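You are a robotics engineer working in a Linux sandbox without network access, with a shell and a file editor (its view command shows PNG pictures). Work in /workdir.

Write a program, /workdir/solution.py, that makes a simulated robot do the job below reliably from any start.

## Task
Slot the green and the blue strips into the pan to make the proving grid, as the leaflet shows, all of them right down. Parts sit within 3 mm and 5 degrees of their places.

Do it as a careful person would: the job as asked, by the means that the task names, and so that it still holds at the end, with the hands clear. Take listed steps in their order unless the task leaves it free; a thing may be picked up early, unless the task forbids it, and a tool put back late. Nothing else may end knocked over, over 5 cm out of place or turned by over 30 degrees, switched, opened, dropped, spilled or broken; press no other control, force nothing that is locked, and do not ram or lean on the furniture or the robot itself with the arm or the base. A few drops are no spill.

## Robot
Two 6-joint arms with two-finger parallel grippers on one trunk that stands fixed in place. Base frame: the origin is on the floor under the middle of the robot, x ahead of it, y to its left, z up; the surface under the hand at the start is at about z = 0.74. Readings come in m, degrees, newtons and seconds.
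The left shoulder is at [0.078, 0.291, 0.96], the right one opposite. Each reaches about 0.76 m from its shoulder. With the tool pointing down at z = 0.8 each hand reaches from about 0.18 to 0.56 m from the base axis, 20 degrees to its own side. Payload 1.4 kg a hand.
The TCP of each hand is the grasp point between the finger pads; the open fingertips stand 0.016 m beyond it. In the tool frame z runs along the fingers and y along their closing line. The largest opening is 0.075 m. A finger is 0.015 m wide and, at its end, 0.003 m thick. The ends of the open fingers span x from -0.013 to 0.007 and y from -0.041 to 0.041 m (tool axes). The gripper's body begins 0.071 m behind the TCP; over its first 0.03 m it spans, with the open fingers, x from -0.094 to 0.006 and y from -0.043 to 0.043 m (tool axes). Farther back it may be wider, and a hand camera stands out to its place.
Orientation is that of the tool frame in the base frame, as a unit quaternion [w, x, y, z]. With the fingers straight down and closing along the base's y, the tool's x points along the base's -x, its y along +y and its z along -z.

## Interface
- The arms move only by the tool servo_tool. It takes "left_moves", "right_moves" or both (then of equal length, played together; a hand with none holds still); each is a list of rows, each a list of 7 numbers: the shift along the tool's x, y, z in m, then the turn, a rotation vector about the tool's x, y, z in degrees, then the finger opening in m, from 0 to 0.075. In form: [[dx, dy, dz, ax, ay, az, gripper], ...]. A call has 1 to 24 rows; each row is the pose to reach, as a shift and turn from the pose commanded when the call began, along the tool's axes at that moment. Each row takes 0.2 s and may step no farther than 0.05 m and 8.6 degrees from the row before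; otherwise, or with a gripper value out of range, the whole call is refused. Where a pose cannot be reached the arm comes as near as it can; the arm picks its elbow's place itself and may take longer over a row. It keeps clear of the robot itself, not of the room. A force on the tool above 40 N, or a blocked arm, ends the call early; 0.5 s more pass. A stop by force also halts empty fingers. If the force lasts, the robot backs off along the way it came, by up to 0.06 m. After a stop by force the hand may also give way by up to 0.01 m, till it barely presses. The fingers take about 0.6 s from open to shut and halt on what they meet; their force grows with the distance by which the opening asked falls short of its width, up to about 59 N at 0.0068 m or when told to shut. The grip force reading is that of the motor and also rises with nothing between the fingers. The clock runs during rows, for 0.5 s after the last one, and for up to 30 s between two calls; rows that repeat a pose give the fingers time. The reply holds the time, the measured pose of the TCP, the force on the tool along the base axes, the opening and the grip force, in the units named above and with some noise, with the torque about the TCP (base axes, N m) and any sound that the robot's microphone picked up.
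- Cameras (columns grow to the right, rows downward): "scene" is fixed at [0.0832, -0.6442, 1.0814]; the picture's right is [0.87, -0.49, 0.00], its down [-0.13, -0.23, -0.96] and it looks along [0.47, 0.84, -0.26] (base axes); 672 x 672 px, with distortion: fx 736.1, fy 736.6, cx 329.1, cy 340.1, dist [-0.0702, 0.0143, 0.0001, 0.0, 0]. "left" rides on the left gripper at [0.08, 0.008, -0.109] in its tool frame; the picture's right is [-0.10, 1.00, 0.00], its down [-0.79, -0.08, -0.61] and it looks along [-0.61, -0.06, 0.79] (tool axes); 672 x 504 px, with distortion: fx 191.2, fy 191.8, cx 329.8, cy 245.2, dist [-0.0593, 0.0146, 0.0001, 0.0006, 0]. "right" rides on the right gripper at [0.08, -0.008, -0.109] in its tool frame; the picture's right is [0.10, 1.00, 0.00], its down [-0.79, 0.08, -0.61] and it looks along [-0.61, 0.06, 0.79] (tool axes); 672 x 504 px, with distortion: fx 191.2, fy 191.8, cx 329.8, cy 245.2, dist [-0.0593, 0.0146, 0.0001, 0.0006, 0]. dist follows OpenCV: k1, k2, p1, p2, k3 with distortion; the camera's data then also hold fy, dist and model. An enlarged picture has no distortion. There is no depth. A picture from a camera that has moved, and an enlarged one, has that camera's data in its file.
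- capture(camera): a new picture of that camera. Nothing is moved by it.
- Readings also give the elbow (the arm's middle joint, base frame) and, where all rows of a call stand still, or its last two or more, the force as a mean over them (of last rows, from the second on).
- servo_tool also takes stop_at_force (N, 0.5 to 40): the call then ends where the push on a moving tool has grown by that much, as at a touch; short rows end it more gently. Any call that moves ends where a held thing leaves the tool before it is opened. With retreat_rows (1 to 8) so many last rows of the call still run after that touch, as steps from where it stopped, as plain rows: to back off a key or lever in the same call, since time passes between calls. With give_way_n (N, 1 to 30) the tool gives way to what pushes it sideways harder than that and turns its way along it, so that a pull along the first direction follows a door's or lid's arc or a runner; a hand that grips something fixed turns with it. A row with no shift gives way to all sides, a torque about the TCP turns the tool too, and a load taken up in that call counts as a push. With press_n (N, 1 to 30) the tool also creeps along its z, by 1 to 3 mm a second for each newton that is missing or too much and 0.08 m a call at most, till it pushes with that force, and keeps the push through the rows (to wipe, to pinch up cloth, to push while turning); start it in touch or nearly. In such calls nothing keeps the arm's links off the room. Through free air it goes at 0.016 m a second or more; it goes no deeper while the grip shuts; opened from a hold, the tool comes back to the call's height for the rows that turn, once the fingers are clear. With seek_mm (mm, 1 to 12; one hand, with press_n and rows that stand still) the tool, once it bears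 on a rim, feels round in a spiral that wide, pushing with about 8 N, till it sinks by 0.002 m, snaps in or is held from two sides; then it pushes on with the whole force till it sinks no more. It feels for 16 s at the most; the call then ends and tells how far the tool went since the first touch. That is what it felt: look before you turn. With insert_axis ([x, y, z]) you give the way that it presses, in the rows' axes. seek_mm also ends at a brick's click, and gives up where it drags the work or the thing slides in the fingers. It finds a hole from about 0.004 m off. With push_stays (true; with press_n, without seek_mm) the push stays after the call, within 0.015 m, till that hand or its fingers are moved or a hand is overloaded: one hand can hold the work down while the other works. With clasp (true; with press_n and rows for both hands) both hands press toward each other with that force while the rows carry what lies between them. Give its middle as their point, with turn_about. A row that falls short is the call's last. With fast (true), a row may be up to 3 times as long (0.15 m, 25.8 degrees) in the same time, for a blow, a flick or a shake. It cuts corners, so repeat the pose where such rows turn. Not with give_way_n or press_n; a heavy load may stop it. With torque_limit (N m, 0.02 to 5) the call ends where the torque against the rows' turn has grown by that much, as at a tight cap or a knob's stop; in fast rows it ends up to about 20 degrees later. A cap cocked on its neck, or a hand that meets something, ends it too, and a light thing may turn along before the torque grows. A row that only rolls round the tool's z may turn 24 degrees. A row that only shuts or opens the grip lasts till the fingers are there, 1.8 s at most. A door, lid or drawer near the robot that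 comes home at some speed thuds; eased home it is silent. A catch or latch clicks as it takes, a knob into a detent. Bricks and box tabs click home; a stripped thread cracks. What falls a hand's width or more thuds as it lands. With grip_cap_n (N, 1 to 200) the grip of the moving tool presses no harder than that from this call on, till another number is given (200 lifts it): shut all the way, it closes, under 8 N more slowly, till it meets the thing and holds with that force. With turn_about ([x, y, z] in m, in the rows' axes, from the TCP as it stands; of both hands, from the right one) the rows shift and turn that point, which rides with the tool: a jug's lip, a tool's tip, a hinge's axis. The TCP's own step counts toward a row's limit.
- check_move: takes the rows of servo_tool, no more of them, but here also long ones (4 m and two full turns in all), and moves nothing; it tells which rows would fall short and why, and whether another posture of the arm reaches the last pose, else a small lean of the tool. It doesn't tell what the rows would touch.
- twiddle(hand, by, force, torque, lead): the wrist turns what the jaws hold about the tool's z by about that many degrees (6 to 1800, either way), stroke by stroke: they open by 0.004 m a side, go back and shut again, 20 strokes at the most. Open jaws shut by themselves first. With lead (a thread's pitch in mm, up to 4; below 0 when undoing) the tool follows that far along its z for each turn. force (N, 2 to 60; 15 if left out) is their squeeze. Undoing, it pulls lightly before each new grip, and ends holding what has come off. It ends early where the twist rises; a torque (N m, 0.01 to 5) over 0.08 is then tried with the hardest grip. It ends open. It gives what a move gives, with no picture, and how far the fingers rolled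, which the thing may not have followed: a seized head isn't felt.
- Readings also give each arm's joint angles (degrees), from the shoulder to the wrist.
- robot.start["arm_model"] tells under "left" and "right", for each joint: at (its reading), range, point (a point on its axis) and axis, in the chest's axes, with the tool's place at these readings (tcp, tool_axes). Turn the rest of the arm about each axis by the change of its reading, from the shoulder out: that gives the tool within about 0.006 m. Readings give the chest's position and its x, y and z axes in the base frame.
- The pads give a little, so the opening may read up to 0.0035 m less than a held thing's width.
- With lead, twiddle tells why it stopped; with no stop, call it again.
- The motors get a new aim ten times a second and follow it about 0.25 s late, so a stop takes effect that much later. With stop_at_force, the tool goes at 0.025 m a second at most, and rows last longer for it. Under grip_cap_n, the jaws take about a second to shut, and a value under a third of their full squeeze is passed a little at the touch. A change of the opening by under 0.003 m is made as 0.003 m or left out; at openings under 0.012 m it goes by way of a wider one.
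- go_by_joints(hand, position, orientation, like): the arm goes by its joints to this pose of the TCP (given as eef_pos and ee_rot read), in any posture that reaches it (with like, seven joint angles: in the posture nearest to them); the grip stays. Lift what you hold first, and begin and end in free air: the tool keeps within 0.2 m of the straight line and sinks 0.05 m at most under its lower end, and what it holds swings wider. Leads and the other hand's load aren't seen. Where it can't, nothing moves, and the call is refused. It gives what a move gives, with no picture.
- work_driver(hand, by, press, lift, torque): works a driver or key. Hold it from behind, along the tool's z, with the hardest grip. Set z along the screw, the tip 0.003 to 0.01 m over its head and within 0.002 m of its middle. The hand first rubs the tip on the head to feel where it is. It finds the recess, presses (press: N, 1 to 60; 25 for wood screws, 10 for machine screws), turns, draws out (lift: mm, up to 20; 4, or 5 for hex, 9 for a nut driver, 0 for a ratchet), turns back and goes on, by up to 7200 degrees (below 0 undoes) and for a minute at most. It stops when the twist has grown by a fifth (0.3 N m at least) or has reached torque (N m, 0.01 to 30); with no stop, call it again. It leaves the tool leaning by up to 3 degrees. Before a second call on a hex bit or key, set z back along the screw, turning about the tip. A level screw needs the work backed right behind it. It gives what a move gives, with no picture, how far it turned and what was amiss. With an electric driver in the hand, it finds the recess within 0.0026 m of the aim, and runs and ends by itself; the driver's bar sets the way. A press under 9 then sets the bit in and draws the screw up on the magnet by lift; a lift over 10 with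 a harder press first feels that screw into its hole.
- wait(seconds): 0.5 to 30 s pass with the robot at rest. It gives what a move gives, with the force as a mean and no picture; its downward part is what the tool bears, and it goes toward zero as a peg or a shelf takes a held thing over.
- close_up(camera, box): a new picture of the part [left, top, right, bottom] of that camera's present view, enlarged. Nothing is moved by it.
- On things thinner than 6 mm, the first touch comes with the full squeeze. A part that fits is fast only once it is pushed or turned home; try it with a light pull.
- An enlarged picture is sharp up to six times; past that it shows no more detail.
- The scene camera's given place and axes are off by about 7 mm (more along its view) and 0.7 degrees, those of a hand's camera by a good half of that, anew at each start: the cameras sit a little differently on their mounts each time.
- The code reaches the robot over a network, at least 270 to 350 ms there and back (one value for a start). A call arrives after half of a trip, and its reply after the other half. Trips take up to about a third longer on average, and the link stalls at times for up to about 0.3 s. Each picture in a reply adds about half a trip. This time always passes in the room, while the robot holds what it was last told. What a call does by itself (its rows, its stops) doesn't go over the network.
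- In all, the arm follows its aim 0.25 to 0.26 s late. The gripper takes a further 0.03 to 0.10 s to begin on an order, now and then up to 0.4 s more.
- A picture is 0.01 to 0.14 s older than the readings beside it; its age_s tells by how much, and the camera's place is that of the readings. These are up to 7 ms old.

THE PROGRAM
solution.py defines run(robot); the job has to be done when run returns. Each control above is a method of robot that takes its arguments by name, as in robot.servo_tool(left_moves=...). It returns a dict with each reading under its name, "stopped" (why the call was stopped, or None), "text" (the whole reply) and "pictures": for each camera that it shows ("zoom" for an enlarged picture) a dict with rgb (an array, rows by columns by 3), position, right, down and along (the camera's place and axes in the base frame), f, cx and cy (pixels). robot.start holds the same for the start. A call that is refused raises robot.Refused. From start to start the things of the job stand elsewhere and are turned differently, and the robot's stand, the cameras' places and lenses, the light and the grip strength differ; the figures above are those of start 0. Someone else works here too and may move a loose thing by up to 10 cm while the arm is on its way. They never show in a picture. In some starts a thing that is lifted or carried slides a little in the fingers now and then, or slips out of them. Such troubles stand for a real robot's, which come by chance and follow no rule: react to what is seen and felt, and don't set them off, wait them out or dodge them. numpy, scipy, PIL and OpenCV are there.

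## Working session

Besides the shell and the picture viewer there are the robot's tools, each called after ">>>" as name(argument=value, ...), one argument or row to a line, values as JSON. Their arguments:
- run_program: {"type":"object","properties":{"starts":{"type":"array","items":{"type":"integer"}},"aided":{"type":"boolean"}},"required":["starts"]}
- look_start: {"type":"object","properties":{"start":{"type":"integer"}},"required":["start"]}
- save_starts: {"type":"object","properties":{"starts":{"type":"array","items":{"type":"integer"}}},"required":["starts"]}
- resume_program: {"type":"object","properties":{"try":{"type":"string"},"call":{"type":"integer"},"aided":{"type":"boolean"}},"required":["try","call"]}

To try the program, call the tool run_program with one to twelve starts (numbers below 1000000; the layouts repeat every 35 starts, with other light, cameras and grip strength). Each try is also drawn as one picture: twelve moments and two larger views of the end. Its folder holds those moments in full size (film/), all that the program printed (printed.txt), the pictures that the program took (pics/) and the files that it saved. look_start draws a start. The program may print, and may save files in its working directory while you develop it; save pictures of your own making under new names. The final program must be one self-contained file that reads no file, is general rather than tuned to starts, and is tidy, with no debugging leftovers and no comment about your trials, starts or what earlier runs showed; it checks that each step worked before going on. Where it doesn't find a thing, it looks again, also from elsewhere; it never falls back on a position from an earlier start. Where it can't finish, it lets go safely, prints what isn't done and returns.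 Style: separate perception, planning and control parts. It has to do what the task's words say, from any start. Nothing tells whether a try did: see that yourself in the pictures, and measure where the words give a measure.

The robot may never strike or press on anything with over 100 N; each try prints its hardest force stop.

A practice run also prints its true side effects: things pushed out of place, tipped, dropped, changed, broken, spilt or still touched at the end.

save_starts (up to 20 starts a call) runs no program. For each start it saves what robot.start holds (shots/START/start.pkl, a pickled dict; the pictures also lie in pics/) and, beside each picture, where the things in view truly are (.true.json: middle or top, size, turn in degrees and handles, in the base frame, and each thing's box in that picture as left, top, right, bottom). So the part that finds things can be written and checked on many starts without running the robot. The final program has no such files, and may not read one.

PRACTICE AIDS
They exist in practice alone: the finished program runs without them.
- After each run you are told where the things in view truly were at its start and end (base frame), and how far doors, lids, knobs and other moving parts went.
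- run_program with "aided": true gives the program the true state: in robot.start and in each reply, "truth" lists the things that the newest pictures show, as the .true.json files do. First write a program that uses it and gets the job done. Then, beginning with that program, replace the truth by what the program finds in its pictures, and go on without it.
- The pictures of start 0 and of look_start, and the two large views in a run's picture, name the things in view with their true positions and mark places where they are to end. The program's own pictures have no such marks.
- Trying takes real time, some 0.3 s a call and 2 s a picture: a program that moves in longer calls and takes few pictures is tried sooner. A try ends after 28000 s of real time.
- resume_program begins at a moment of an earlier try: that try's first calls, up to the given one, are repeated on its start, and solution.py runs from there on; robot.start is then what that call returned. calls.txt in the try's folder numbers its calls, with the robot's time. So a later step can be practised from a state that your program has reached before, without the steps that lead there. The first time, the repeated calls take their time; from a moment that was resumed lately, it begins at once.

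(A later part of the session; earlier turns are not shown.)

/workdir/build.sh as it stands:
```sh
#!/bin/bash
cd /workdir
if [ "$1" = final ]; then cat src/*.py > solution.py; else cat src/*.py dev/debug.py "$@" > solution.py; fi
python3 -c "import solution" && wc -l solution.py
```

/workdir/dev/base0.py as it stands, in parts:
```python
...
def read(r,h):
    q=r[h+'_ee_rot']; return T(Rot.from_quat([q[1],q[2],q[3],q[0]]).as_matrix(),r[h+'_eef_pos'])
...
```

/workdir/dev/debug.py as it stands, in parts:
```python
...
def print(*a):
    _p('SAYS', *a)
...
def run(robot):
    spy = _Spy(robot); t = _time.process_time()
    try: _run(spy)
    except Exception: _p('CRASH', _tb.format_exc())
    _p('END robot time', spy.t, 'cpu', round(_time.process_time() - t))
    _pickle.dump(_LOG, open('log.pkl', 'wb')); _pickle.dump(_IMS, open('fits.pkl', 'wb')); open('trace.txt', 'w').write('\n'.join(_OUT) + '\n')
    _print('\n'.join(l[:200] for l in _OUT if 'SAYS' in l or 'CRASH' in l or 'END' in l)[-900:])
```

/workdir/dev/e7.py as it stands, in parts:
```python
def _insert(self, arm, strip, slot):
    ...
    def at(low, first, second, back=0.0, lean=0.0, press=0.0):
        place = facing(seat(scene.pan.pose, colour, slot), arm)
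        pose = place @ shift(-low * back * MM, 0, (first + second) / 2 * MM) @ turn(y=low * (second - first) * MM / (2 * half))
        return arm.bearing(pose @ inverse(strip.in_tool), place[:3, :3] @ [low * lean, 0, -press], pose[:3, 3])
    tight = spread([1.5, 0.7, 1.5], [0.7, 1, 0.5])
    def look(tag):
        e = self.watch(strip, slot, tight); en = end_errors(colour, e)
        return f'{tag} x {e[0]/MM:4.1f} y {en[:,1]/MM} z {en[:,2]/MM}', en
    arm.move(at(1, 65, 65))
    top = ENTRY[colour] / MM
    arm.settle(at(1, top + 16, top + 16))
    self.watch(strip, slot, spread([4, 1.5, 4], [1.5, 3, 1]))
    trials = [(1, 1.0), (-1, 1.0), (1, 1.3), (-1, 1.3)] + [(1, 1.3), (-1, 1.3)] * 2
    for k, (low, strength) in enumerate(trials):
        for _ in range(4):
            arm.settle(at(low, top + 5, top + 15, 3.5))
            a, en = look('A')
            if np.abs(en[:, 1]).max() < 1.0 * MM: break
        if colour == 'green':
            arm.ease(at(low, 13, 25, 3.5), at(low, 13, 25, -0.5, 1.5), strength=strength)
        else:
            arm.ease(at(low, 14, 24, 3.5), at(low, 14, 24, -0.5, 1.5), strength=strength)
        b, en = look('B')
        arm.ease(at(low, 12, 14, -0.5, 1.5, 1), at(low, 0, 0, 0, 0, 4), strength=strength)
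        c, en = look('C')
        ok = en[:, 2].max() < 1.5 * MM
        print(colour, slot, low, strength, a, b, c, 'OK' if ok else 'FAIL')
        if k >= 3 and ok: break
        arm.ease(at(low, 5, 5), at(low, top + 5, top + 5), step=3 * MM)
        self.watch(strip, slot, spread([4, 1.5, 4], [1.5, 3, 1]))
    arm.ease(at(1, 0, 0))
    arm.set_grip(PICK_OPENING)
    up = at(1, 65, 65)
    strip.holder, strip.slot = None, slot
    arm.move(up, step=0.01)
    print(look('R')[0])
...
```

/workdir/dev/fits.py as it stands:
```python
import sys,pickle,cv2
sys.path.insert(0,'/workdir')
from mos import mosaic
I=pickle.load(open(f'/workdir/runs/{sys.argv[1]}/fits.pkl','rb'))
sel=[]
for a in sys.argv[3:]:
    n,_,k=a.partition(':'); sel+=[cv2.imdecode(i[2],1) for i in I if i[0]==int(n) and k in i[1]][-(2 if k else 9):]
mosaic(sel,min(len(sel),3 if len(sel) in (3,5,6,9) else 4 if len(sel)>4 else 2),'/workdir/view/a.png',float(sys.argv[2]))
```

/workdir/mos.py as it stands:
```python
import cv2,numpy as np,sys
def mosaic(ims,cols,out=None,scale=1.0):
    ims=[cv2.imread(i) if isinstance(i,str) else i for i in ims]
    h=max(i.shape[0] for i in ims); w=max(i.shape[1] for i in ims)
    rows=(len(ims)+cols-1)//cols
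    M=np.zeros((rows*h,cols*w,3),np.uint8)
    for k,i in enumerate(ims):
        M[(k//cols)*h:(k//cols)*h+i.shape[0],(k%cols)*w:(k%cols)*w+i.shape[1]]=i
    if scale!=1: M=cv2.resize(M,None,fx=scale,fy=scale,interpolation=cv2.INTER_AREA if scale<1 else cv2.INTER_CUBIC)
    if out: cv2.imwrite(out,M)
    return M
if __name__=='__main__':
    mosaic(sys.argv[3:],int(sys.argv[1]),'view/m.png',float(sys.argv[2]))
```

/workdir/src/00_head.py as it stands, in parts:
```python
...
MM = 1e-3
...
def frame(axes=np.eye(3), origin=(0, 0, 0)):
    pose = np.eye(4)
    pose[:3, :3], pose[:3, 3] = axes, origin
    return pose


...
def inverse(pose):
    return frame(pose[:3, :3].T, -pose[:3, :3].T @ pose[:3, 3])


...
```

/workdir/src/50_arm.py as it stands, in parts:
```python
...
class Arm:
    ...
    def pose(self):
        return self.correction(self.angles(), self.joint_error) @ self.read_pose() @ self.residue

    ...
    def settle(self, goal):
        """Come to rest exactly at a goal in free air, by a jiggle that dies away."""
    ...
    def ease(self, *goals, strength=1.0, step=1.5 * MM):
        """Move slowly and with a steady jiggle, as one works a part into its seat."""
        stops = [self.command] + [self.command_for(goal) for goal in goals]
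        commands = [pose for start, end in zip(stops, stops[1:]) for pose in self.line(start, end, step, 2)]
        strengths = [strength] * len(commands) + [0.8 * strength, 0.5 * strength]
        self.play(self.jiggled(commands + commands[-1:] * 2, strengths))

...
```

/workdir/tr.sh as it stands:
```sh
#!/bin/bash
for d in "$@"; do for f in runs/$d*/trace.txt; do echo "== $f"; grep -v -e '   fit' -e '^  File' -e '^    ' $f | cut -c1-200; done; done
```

```bash
cd /workdir && python3 - <<'E'
s=open('src/00_head.py').read()
s=s.replace("return frame(pose[:3, :3].T, -pose[:3, :3].T @ pose[:3, 3])","return np.linalg.inv(pose)")
open('src/00_head.py','w').write(s)
s=open('dev/e7.py').read()
a=s.index("    trials ="); b=s.index("        print(colour")
s=s[:a]+'''    trials = [(1, 1.0), (-1, 1.0), (1, 1.3), (-1, 1.3)] + [(1, 1.3), (-1, 1.3)] * 2
    back = 2 if colour == 'green' else 3.5
    for k, (low, strength) in enumerate(trials):
        for _ in range(4):
            arm.settle(at(low, top + 3, top + 13, back))
            a, en = look('A')
            if np.abs(en[:, 1]).max() < 1.0 * MM: break
        ok = False; b = c = ''
        if colour == 'blue':
            arm.ease(at(low, 24, 34, back, 0, 1), strength=strength)
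            b, en = look('N')
        if en[:, 2].mean() < 34 * MM:
            arm.ease(at(low, 16, 26, back, 0, 1), strength=strength)
            t, en = look('B'); b += t
        if en[:, 2].min() < 19 * MM:
            arm.ease(at(low, 14, 25, -0.5, 1.2, 1), at(low, 14, 16, -0.5, 1.2, 1), strength=strength)
            c, en = look('C')
        if en[:, 2].max() < 19 * MM:
            arm.ease(at(low, 0, 0, 0, 0, 4), strength=strength)
            t, en = look('D'); c += ' D' + t[t.index(' z'):]
            ok = en[:, 2].max() < 1.5 * MM
'''+s[b:]
open('dev/e7.py','w').write(s)
s=open('dev/debug.py').read()
s=s.replace("""if 'SAYS' in l or 'CRASH' in l or 'END' in l)[-900:])""","""if 'CRASH' in l or 'END' in l)[-60:])""")
open('dev/debug.py','w').write(s)
E
./build.sh dev/e7.py
```

```text
1271 solution.py
```

>>> run_program(
  starts=[0,1],
  aided=true,
)

```text
start 0: the program ran to its end; ended at 663 s after 344 calls; force stops 0; side effects: grid cross0 is still touched; picture: runs/014_start0/film.png
truly, at the start (base frame, m): slotted pan middle [0.436, 0.055, 0.754], turned -9.0 degrees; long green strip middle [0.49, 0.21, 0.764], turned 0.0 degrees; long green strip middle [0.49, 0.246, 0.764], turned 0.0 degrees; long green strip middle [0.49, 0.282, 0.764], turned 0.0 degrees; short blue strip middle [0.49, -0.11, 0.764], turned 0.0 degrees; short blue strip middle [0.49, -0.146, 0.764], turned 0.0 degrees; short blue strip middle [0.49, -0.182, 0.764], turned 0.0 degrees; short blue strip middle [0.49, -0.218, 0.764], turned 0.0 degrees; small crock middle [0.535, -0.42, 0.812], turned 180.0 degrees; red knob middle [0.51, 0.425, 0.755], turned -90.0 degrees
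truly, at the end (base frame, m): slotted pan middle [0.395, 0.06, 0.754], turned -8.0 degrees; long green strip middle [0.401, 0.102, 0.767], turned -8.0 degrees; long green strip middle [0.395, 0.06, 0.767], turned -8.0 degrees; long green strip middle [0.389, 0.018, 0.767], turned -8.0 degrees; short blue strip middle [0.337, 0.063, 0.816], turned 82.0 degrees; short blue strip middle [0.49, -0.146, 0.764], turned 0.0 degrees; short blue strip middle [0.49, -0.182, 0.764], turned 0.0 degrees; short blue strip middle [0.49, -0.218, 0.764], turned 0.0 degrees; red knob middle [0.51, 0.425, 0.755], turned -90.0 degrees; brass screw cap middle [0.455, 0.495, 0.747], turned -90.0 degrees; plunger middle [0.565, 0.495, 0.794], turned -90.0 degrees; press stand middle [0.515, 0.62, 0.781], turned -90.0 degrees; proving grid leaflet middle [0.778, 0.085, 0.873], turned -82.0 degrees
obot).do()
    ~~~~~~~~~~~
[344] END robot time 660.7 cpu 22

start 1: the program ran to its end; ended at 1055 s after 547 calls; force stops 0; side effects: none; picture: runs/014_start1/film.png
truly, at the start (base frame, m): slotted pan middle [0.513, 0.043, 0.754], turned 78.0 degrees; long green strip middle [0.49, 0.21, 0.764], turned 0.0 degrees; long green strip middle [0.49, 0.246, 0.764], turned 0.0 degrees; long green strip middle [0.49, 0.282, 0.764], turned 0.0 degrees; short blue strip middle [0.49, -0.11, 0.764], turned 0.0 degrees; short blue strip middle [0.49, -0.146, 0.764], turned 0.0 degrees; short blue strip middle [0.49, -0.182, 0.764], turned 0.0 degrees; short blue strip middle [0.49, -0.218, 0.764], turned 0.0 degrees; brass screw cap middle [0.455, 0.495, 0.747], turned -90.0 degrees; small crock middle [0.535, -0.42, 0.812], turned 180.0 degrees; red knob middle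 [0.51, 0.425, 0.755], turned -90.0 degrees; press stand middle [0.515, 0.62, 0.781], turned -90.0 degrees; plunger middle [0.565, 0.495, 0.794], turned -90.0 degrees; brass noodle die middle [0.455, 0.745, 0.745], turned -90.0 degrees
truly, at the end (base frame, m): slotted pan middle [0.361, 0.057, 0.754], turned 78.0 degrees; long green strip middle [0.402, 0.048, 0.767], turned -102.0 degrees; long green strip middle [0.361, 0.057, 0.767], turned -102.0 degrees; long green strip middle [0.32, 0.066, 0.767], turned -102.0 degrees; short blue strip middle [0.374, 0.118, 0.767], turned -12.0 degrees; short blue strip middle [0.365, 0.077, 0.767], turned -12.0 degrees; short blue strip middle [0.49, -0.182, 0.764], turned 0.0 degrees; short blue strip middle [0.49, -0.218, 0.764], turned 0.0 degrees; red knob middle [0.51, 0.425, 0.755], turned -90.0 degrees; brass screw cap middle [0.455, 0.495, 0.747], turned -90.0 degrees; small crock middle [0.535, -0.42, 0.812], turned 180.0 degrees; plunger middle [0.565, 0.495, 0.794], turned -90.0 degrees; press stand middle [0.515, 0.62, 0.781], turned -90.0 degrees; proving grid leaflet middle [0.781, 0.092, 0.873], turned -93.0 degrees; large crock middle [0.785, -0.4, 0.836], turned 180.0 degrees; noodle press leaflet middle [0.764, 0.62, 0.873], turned -90.0 degrees
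bot).do()
    ~~~~~~~~~~~
[547] END robot time 1052.6 cpu 33
```

```bash
cd /workdir && ./tr.sh 014 | grep -v -e WATCH -e '^\[28\] [gb]' -e FIND_PAN | tr -s ' '
```

```text
== runs/014_start0/trace.txt
[28] left dq [ 1.1 -0. -0. -1. -0.4 -2. ] mount [-3.2 -0.4 -0.9 0. 0.2 0.1]
[28] right dq [-0.9 0.7 -0.5 1.9 0.4 0.1] mount [ 0.7 -1.4 -0.6 -0. 0.2 0. ]
[28] pan [435.9 49.2 740. ] ypr [170.5 -0. -0. ]
[48] HAULED left [348.2 63.9 768. ] ypr [170.5 -0. 180. ] [298.8 72.2 768. ] ypr [170.5 -0. 180. ] at [298.9 69.9 769. ] ypr [ 170.6 0.3 -179.8]
[53] POST [ 310. -142.7 880. ] ypr [180. 25. 180.]
[63] PICKED green [493.5 202.5 743.5] ypr [-0.8 -0.1 -3. ] opening 0.003 58.8
[81] SAYS green 0 1 1.0 A x -2.9 y [-0. -1.] z [34.1 23.2] B x -0.8 y [-0. -0.2] z [26. 18.] C x 0.3 y [0. 0.4] z [13.1 10. ] D z [0.6 0. ] OK
[97] SAYS green 0 -1 1.0 A x 2.9 y [0.1 1. ] z [23.2 33.1] B x 3.8 y [-0.1 0.3] z [17. 28.] C x -0.4 y [0.2 0.3] z [12.5 16.9] D z [0.5 0.4] OK
[116] SAYS green 0 1 1.3 A x -2.5 y [-0. -0.1] z [34. 23.9] B x -1.3 y [-0.2 0. ] z [26.2 17.6] C x 0.3 y [0.3 0.5] z [13.8 10.6] D z [0.6 0.1] OK
[138] SAYS green 0 -1 1.3 A x 2.3 y [ 0.4 -0.5] z [24.7 35.1] B x 2.0 y [-0.3 -0.3] z [16.8 26.8] C x -0.4 y [ 0.2 -0.1] z [12.8 15.5] D z [0.6 0. ] OK
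[143] SAYS R x 0.2 y [ 0.4 -0.4] z [0.5 0.1]
[151] PICKED green [494.5 238.9 742.2] ypr [-0.6 -0. -2.2] opening 0.003 58.8
[169] SAYS green 1 1 1.0 A x -1.0 y [-0.7 -0.8] z [34.1 24.8] B x -0.6 y [-0.1 -0. ] z [25.6 16.6] C x 0.1 y [0.4 0.5] z [12.3 8.5] D z [0.6 0.1] OK
[191] SAYS green 1 -1 1.0 A x 2.2 y [ 0.4 -0. ] z [23.2 32.9] B x 2.1 y [0.1 0.2] z [15.7 26.6] C x -0.6 y [0.3 0.1] z [12.9 16.7] D z [0.5 0.2] OK
[210] SAYS green 1 1 1.3 A x -2.8 y [-0.1 -0.8] z [32.8 22.5] B x -1.2 y [-0.5 0.1] z [26.3 17.1] C x 0.1 y [-0.1 0.4] z [12.8 9.8] D z [0.6 0.2] OK
[229] SAYS green 1 -1 1.3 A x 1.9 y [-0.1 -0.2] z [23.8 34.1] B x 1.7 y [ 0.4 -0. ] z [17.1 27.6] C x -0.6 y [0.4 0.3] z [13.7 16.4] D z [0.6 0.4] OK
[234] SAYS R x 0.2 y [-0.2 -0.3] z [0.5 0.1]
[242] PICKED green [497.2 275.6 742.3] ypr [-1.1 -0.5 -1.7] opening 0.003 58.9
[269] SAYS green 2 1 1.0 A x -0.4 y [-0. 1.1] z [33.6 24.5] B x -0.1 y [0.1 0.3] z [25.7 16.8] C x 0.1 y [0.3 0.4] z [12.8 8.9] D z [ 0.8 -0.1] OK
[285] SAYS green 2 -1 1.0 A x 1.1 y [0.2 0.3] z [23. 32.4] B x 2.3 y [0.3 0.2] z [17.2 27.7] C x -0.6 y [0.3 0. ] z [13.5 16.9] D z [ 0.8 -0. ] OK
[304] SAYS green 2 1 1.3 A x -1.5 y [0.4 0.3] z [35.6 25.8] B x -1.7 y [0.4 0.6] z [25.3 16.3] C x 0.1 y [0.3 0.4] z [13.3 9.6] D z [ 0.8 -0. ] OK
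[320] SAYS green 2 -1 1.3 A x 0.7 y [0. 0.1] z [23.2 32.5] B x 1.4 y [ 0.1 -0.2] z [15.7 25.8] C x -0.6 y [0.3 0.4] z [12.8 15.9] D z [0.8 0.5] OK
[325] SAYS R x 0.2 y [-0. -0.4] z [ 0.7 -0.1]
[327] POST [310. 257.3 880. ] ypr [180. 25. 180.]
[338] PICKED blue [ 488.5 -111.9 743.7] ypr [-0.6 0.1 2.7] opening 0.0032 58.8
[344] CRASH Traceback (most recent call last):
<run_path>.Trouble: the pan is not in sight

[344] END robot time 660.7 cpu 22
== runs/014_start1/trace.txt
[28] left dq [ 3.8 -1. 0.8 -3.6 3.9 -3.2] mount [-0.4 -0.6 -4.7 -0.1 -0. 0.1]
[28] right dq [-1.7 1.6 -1.7 4. 1.2 2.9] mount [-1.2 1.7 3.2 -0.2 0.2 0.2]
[28] pan [514.2 29.1 740. ] ypr [75.4 0. 0. ]
[63] HAULED left [448.4 46.2 768. ] ypr [ 165.4 -0. -180. ] [278.5 53.7 768. ] ypr [ 165.4 -0. -180. ] at [281. 53.1 768.8] ypr [165.8 0.5 179.8]
[68] POST [ 260. -148.9 880. ] ypr [180. 25. 180.]
[78] PICKED green [498. 195.6 742.9] ypr [-2.3 0. -2.6] opening 0.0031 51.3
[100] SAYS green 0 1 1.0 A x -1.8 y [ 0.4 -0. ] z [32.7 23.2] B x -1.1 y [ 0.2 -0.3] z [25.9 16.2] C x 0.4 y [-0.1 0.1] z [13.5 10.8] D z [0. 0.1] OK
[116] SAYS green 0 -1 1.0 A x 1.4 y [0.3 0.7] z [23.5 33.5] B x 0.9 y [0.1 0.8] z [15.6 25.4] C x -0.3 y [ 0.5 -0.4] z [12.9 15.8] D z [-0. 0.2] OK
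[132] SAYS green 0 1 1.3 A x -2.3 y [0.1 0.5] z [33.7 23.9] B x -2.0 y [0.4 0.5] z [25.5 15.7] C x 0.4 y [-0.1 -0.1] z [14.1 11.3] D z [-0. 0.2] OK
[148] SAYS green 0 -1 1.3 A x 1.7 y [0.8 0.1] z [24. 33.2] B x 1.5 y [0.6 0.5] z [15.8 25. ] C x -0.3 y [0.5 0.2] z [12.1 14.5] D z [-0. 0.2] OK
[153] SAYS R x -0.0 y [0.5 0. ] z [0.1 0.2]
[161] PICKED green [497.4 231.1 742.5] ypr [-2.2 0. -3.3] opening 0.0031 51.4
[179] SAYS green 1 1 1.0 A x -2.0 y [0.4 0.6] z [33.4 23.6] B x -1.7 y [0.1 0.4] z [26.7 17.2] C x 0.5 y [-0.2 -0.2] z [15.9 12.4] D z [0. 0.4] OK
[198] SAYS green 1 -1 1.0 A x 1.6 y [-0.5 -0.1] z [24.5 34.6] B x 1.8 y [0.5 0.7] z [16.2 26.4] C x -0.3 y [ 0.4 -0.1] z [12.4 15.4] D z [0. 0.5] OK
[214] SAYS green 1 1 1.3 A x -2.7 y [-0.6 -0.2] z [33.2 22.9] B x -2.8 y [-0.2 0. ] z [25.5 15.1] C x 0.5 y [-0.2 -0.1] z [14.3 12.2] D z [0.1 0.3] OK
[230] SAYS green 1 -1 1.3 A x 1.3 y [ 0. -0.7] z [23.7 32.9] B x 1.5 y [-0.2 -0.9] z [15.8 25.3] C x -0.3 y [ 0.2 -0.2] z [11.7 14.2] D z [-0. 0.4] OK
[235] SAYS R x -0.1 y [-0. -0.3] z [0. 0.5]
[243] PICKED green [501.3 267.7 742.2] ypr [-2.1 -0.3 -2.6] opening 0.0031 51.3
[255] SAYS green 2 1 1.0 A x -2.0 y [-0.6 -0.5] z [33.4 23.5] B x 1.2 y [3. 3.1] z [28.4 21.5] FAIL
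[265] SAYS green 2 -1 1.0 A x 2.8 y [ 0. -0.4] z [24.2 34.1] B x 1.7 y [2.2 1.7] z [21.1 29.6] FAIL
[281] SAYS green 2 1 1.3 A x -2.7 y [-0.1 0.2] z [33.1 23.2] B x -2.9 y [-0.9 -0.4] z [25.5 15.2] C x 0.6 y [-0.3 -0.2] z [15. 11.7] D z [0. 0.3] OK
[294] SAYS green 2 -1 1.3 A x 2.0 y [-0.1 -0.4] z [24.2 34. ] B x -0.0 y [2.1 2.9] z [21.1 28.5] FAIL
[310] SAYS green 2 1 1.3 A x -1.9 y [ 0. -0.5] z [33.9 24.1] B x 1.7 y [2.8 2.2] z [28.2 21.5] FAIL
[329] SAYS green 2 -1 1.3 A x 2.4 y [0.6 0. ] z [24.6 34.8] B x 2.3 y [0.3 0.5] z [16.2 26.1] C x -0.1 y [0.4 0.4] z [12.3 15.1] D z [0. 0.3] OK
[334] SAYS R x 0.4 y [ 0.3 -0.2] z [-0. 0.4]
[336] POST [460. 291.1 880. ] ypr [130. 25. 180.]
[346] PICKED blue [ 485.1 -121. 743.9] ypr [-1.9 0.1 2.1] opening 0.0031 50.6
[368] SAYS blue 0 1 1.0 A x -3.7 y [-0.1 -0.1] z [51.9 42.2] N x -4.9 y [-1. -1.] z [32.6 21.5]B x -3.5 y [-0.3 -0.4] z [27.2 17.2] C x 0.4 y [-0.4 -0.9] z [12.9 8.9] D z [ 0.2 -0.3] OK
[391] SAYS blue 0 -1 1.0 A x 3.5 y [-0.8 -0. ] z [43.5 53.7] N x 1.7 y [-1. -0.5] z [25.1 33.9]B x 1.6 y [-0.3 -0.2] z [18. 25.9] C x -0.3 y [-0.2 -1.2] z [14.4 15.6] D z [ 0.2 -0.3] OK
[412] SAYS blue 0 1 1.3 A x -3.6 y [0.4 0.3] z [55. 44.9] N x -3.0 y [-1.1 -1.4] z [31.6 21.4]B x -2.6 y [-0.1 -0.5] z [26.7 17.3] C x 0.5 y [-0.4 -0.9] z [13.1 9.9] D z [ 0.4 -0.2] OK
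[432] SAYS blue 0 -1 1.3 A x 3.5 y [1.1 1.1] z [42.3 52.3] N x 2.4 y [1.8 2. ] z [37.8 47.3] FAIL
[452] SAYS blue 0 1 1.3 A x -2.8 y [-0.3 -0.7] z [53. 43.3] N x -4.3 y [-0.4 -0.6] z [34.4 23.6]B x -4.1 y [-0.2 -0.4] z [27.7 17.1] C x 0.5 y [-0.4 -0.7] z [14.7 11.6] D z [ 0.2 -0.2] OK
[457] SAYS R x 0.7 y [-0. 0.8] z [0.1 0.4]
[465] PICKED blue [ 484.1 -156.9 743.4] ypr [-2.3 0. 2.1] opening 0.0031 50.8
[480] SAYS blue 1 1 1.0 A x -2.7 y [ 0.7 -0.2] z [53.7 43.9] N x -0.9 y [3.6 2.8] z [45.1 38.1] FAIL
[491] SAYS blue 1 -1 1.0 A x 3.3 y [-0.9 -0.7] z [41.6 50.7] N x 3.4 y [1.4 2. ] z [37.6 47.1] FAIL
[513] SAYS blue 1 1 1.3 A x -4.3 y [-0.2 -0.2] z [52.2 42.2] N x -3.7 y [-0.2 -0.6] z [34.8 24.7]B x -2.9 y [-0.9 -0.7] z [27.1 17.3] C x 0.5 y [-0.4 -0.6] z [12.5 8.9] D z [ 0.2 -0.3] OK
[536] SAYS blue 1 -1 1.3 A x 4.1 y [0.6 0.6] z [43.1 53.6] N x 2.6 y [-0.6 -0.7] z [24.5 33.7]B x 2.9 y [ 0.1 -0.1] z [17.5 26.9] C x -0.3 y [-0.3 -1.1] z [14.7 16.9] D z [ 0.3 -0.3] OK
[541] SAYS R x -0.0 y [0.2 1.2] z [0.2 0.3]
[547] CRASH Traceback (most recent call last):
<run_path>.Trouble: the pan is not in sight

[547] END robot time 1052.6 cpu 33
```

```bash
cd /workdir && awk -F'[][]' '$2>=327' runs/014_start0/trace.txt | grep -v -e '^  ' | cut -c1-150; awk -F'[][]' '$2>=535' runs/014_start1/trace.txt | grep -v -e '^  ' | cut -c1-150; python3 dev/fits.py 014_start0 1 342:pan 343:pan 344:pan; cp view/a.png view/b.png;  python3 dev/fits.py 014_start1 1 540:pan 545:pan 546:pan; python3 mos.py 1 1 view/b.png view/a.png
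```

```text
[327] POST [310.  257.3 880. ] ypr [180.  25. 180.]
[333]    fit View panx5 sup 0.45 sc 0.38 n 1298 moved [ 0.1  2.4 -2.6  0.4 -0.5  0.8] f=191 0.4s
[334]    fit View panx1 sup 0.77 sc 0.46 n 352 moved [ 1.6  1.5 -0.6 -0.2 -0.1  0.3] f=311 0.0s
[334]    fit Strip bluex1 sup 0.76 sc 0.41 n 236 moved [ 0.7  5.  -0.1  3.4 -0.   0.3] f=311 0.0s
[334]    fit Strip bluex1 sup 0.44 sc 0.20 n 146 moved [-1.2 -2.8 -0.1  0.1 -0.   0.4] f=311 0.1s
[334]    fit Strip bluex1 sup 0.00 sc 0.00 n 0 moved [0. 0. 0. 0. 0. 0.] f=311 0.0s
[334]    fit Strip bluex1 sup 0.00 sc 0.00 n 0 moved [ 0.  0.  0. -0. -0.  0.] f=311 0.0s
[338] PICKED blue [ 488.5 -111.9  743.7] ypr [-0.6  0.1  2.7] opening 0.0032 58.8
[342]    fit View panx1 sup 0.83 sc 0.55 n 546 moved [-2.1  0.2 -1.3 -0.4 -0.1 -0.1] f=422 0.0s
[343]    fit View panx1 sup 0.40 sc 0.27 n 616 moved [-5.9  5.   6.5  2.7  0.1  0.1] f=321 0.2s
[344]    fit View panx1 sup 0.48 sc 0.33 n 896 moved [ 0.  -1.6  1.5  0.7  0.   0. ] f=191 0.2s
[344] FIND_PAN None
[344] CRASH Traceback (most recent call last):
[344] END robot time 660.7 cpu 22
[535]    fit View panx1 sup 0.80 sc 0.51 n 576 moved [ 0.3  0.4  0.   0.1 -0.  -0. ] f=565 0.0s
[536]    fit View panx1 sup 0.73 sc 0.46 n 463 moved [ 0.4  0.  -1.3  0.3  0.1 -0. ] f=226 0.2s
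[536]    fit Strip bluex1 sup 0.78 sc 0.41 n 180 moved [ 0.1 -0.1  0.2 -0.1 -0.2  0. ] f=565 0.0s
[536] WATCH blue [-0.4 -0.6  0.  -0.3  0.2 -0.2] ends [-0.4 -0.9  0.3 -0.3] tool [-21.4   0.3  36.3] ypr [-179.1   11.4 -179.8] F [-1.3, 0.3, 3.0]
[536] SAYS blue 1 -1 1.3 A x  4.1 y [0.6 0.6] z [43.1 53.6] N x  2.6 y [-0.6 -0.7] z [24.5 33.7]B x  2.9 y [ 0.1 -0.1] z [17.5 26.9] C x -0.3 y [-0.3 
[540]    fit View panx1 sup 0.82 sc 0.53 n 648 moved [-0.  -0.1  0.  -0.   0.  -0. ] f=565 0.0s
[541]    fit View panx1 sup 0.81 sc 0.52 n 580 moved [ 0.7 -2.3  0.3 -0.1 -0.1 -0.2] f=329 0.0s
[541]    fit Strip bluex1 sup 0.77 sc 0.48 n 341 moved [ 0.4  1.4  0.2  1.2 -0.2  0.4] f=565 0.0s
[541] WATCH blue [-0.   0.7  0.3  0.9 -0.1  0.3] ends [0.2 1.2 0.2 0.3] tool None F [0.9, -0.1, -0.3]
[541] SAYS R x -0.0 y [0.2 1.2] z [0.2 0.3]
[545]    fit View panx3 sup 0.43 sc 0.37 n 699 moved [ 0.   1.9 -3.3  0.5  0.4  0.3] f=191 0.1s
[546]    fit View panx1 sup 0.53 sc 0.24 n 284 moved [ 0.9 -0.  -1.7  0.1  0.6  0.4] f=309 0.1s
[547]    fit View panx1 sup 0.51 sc 0.33 n 374 moved [ 0.   1.7 -1.5 -0.2  0.3  0.3] f=191 0.1s
[547] FIND_PAN None
[547] CRASH Traceback (most recent call last):
[547] END robot time 1052.6 cpu 33
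```

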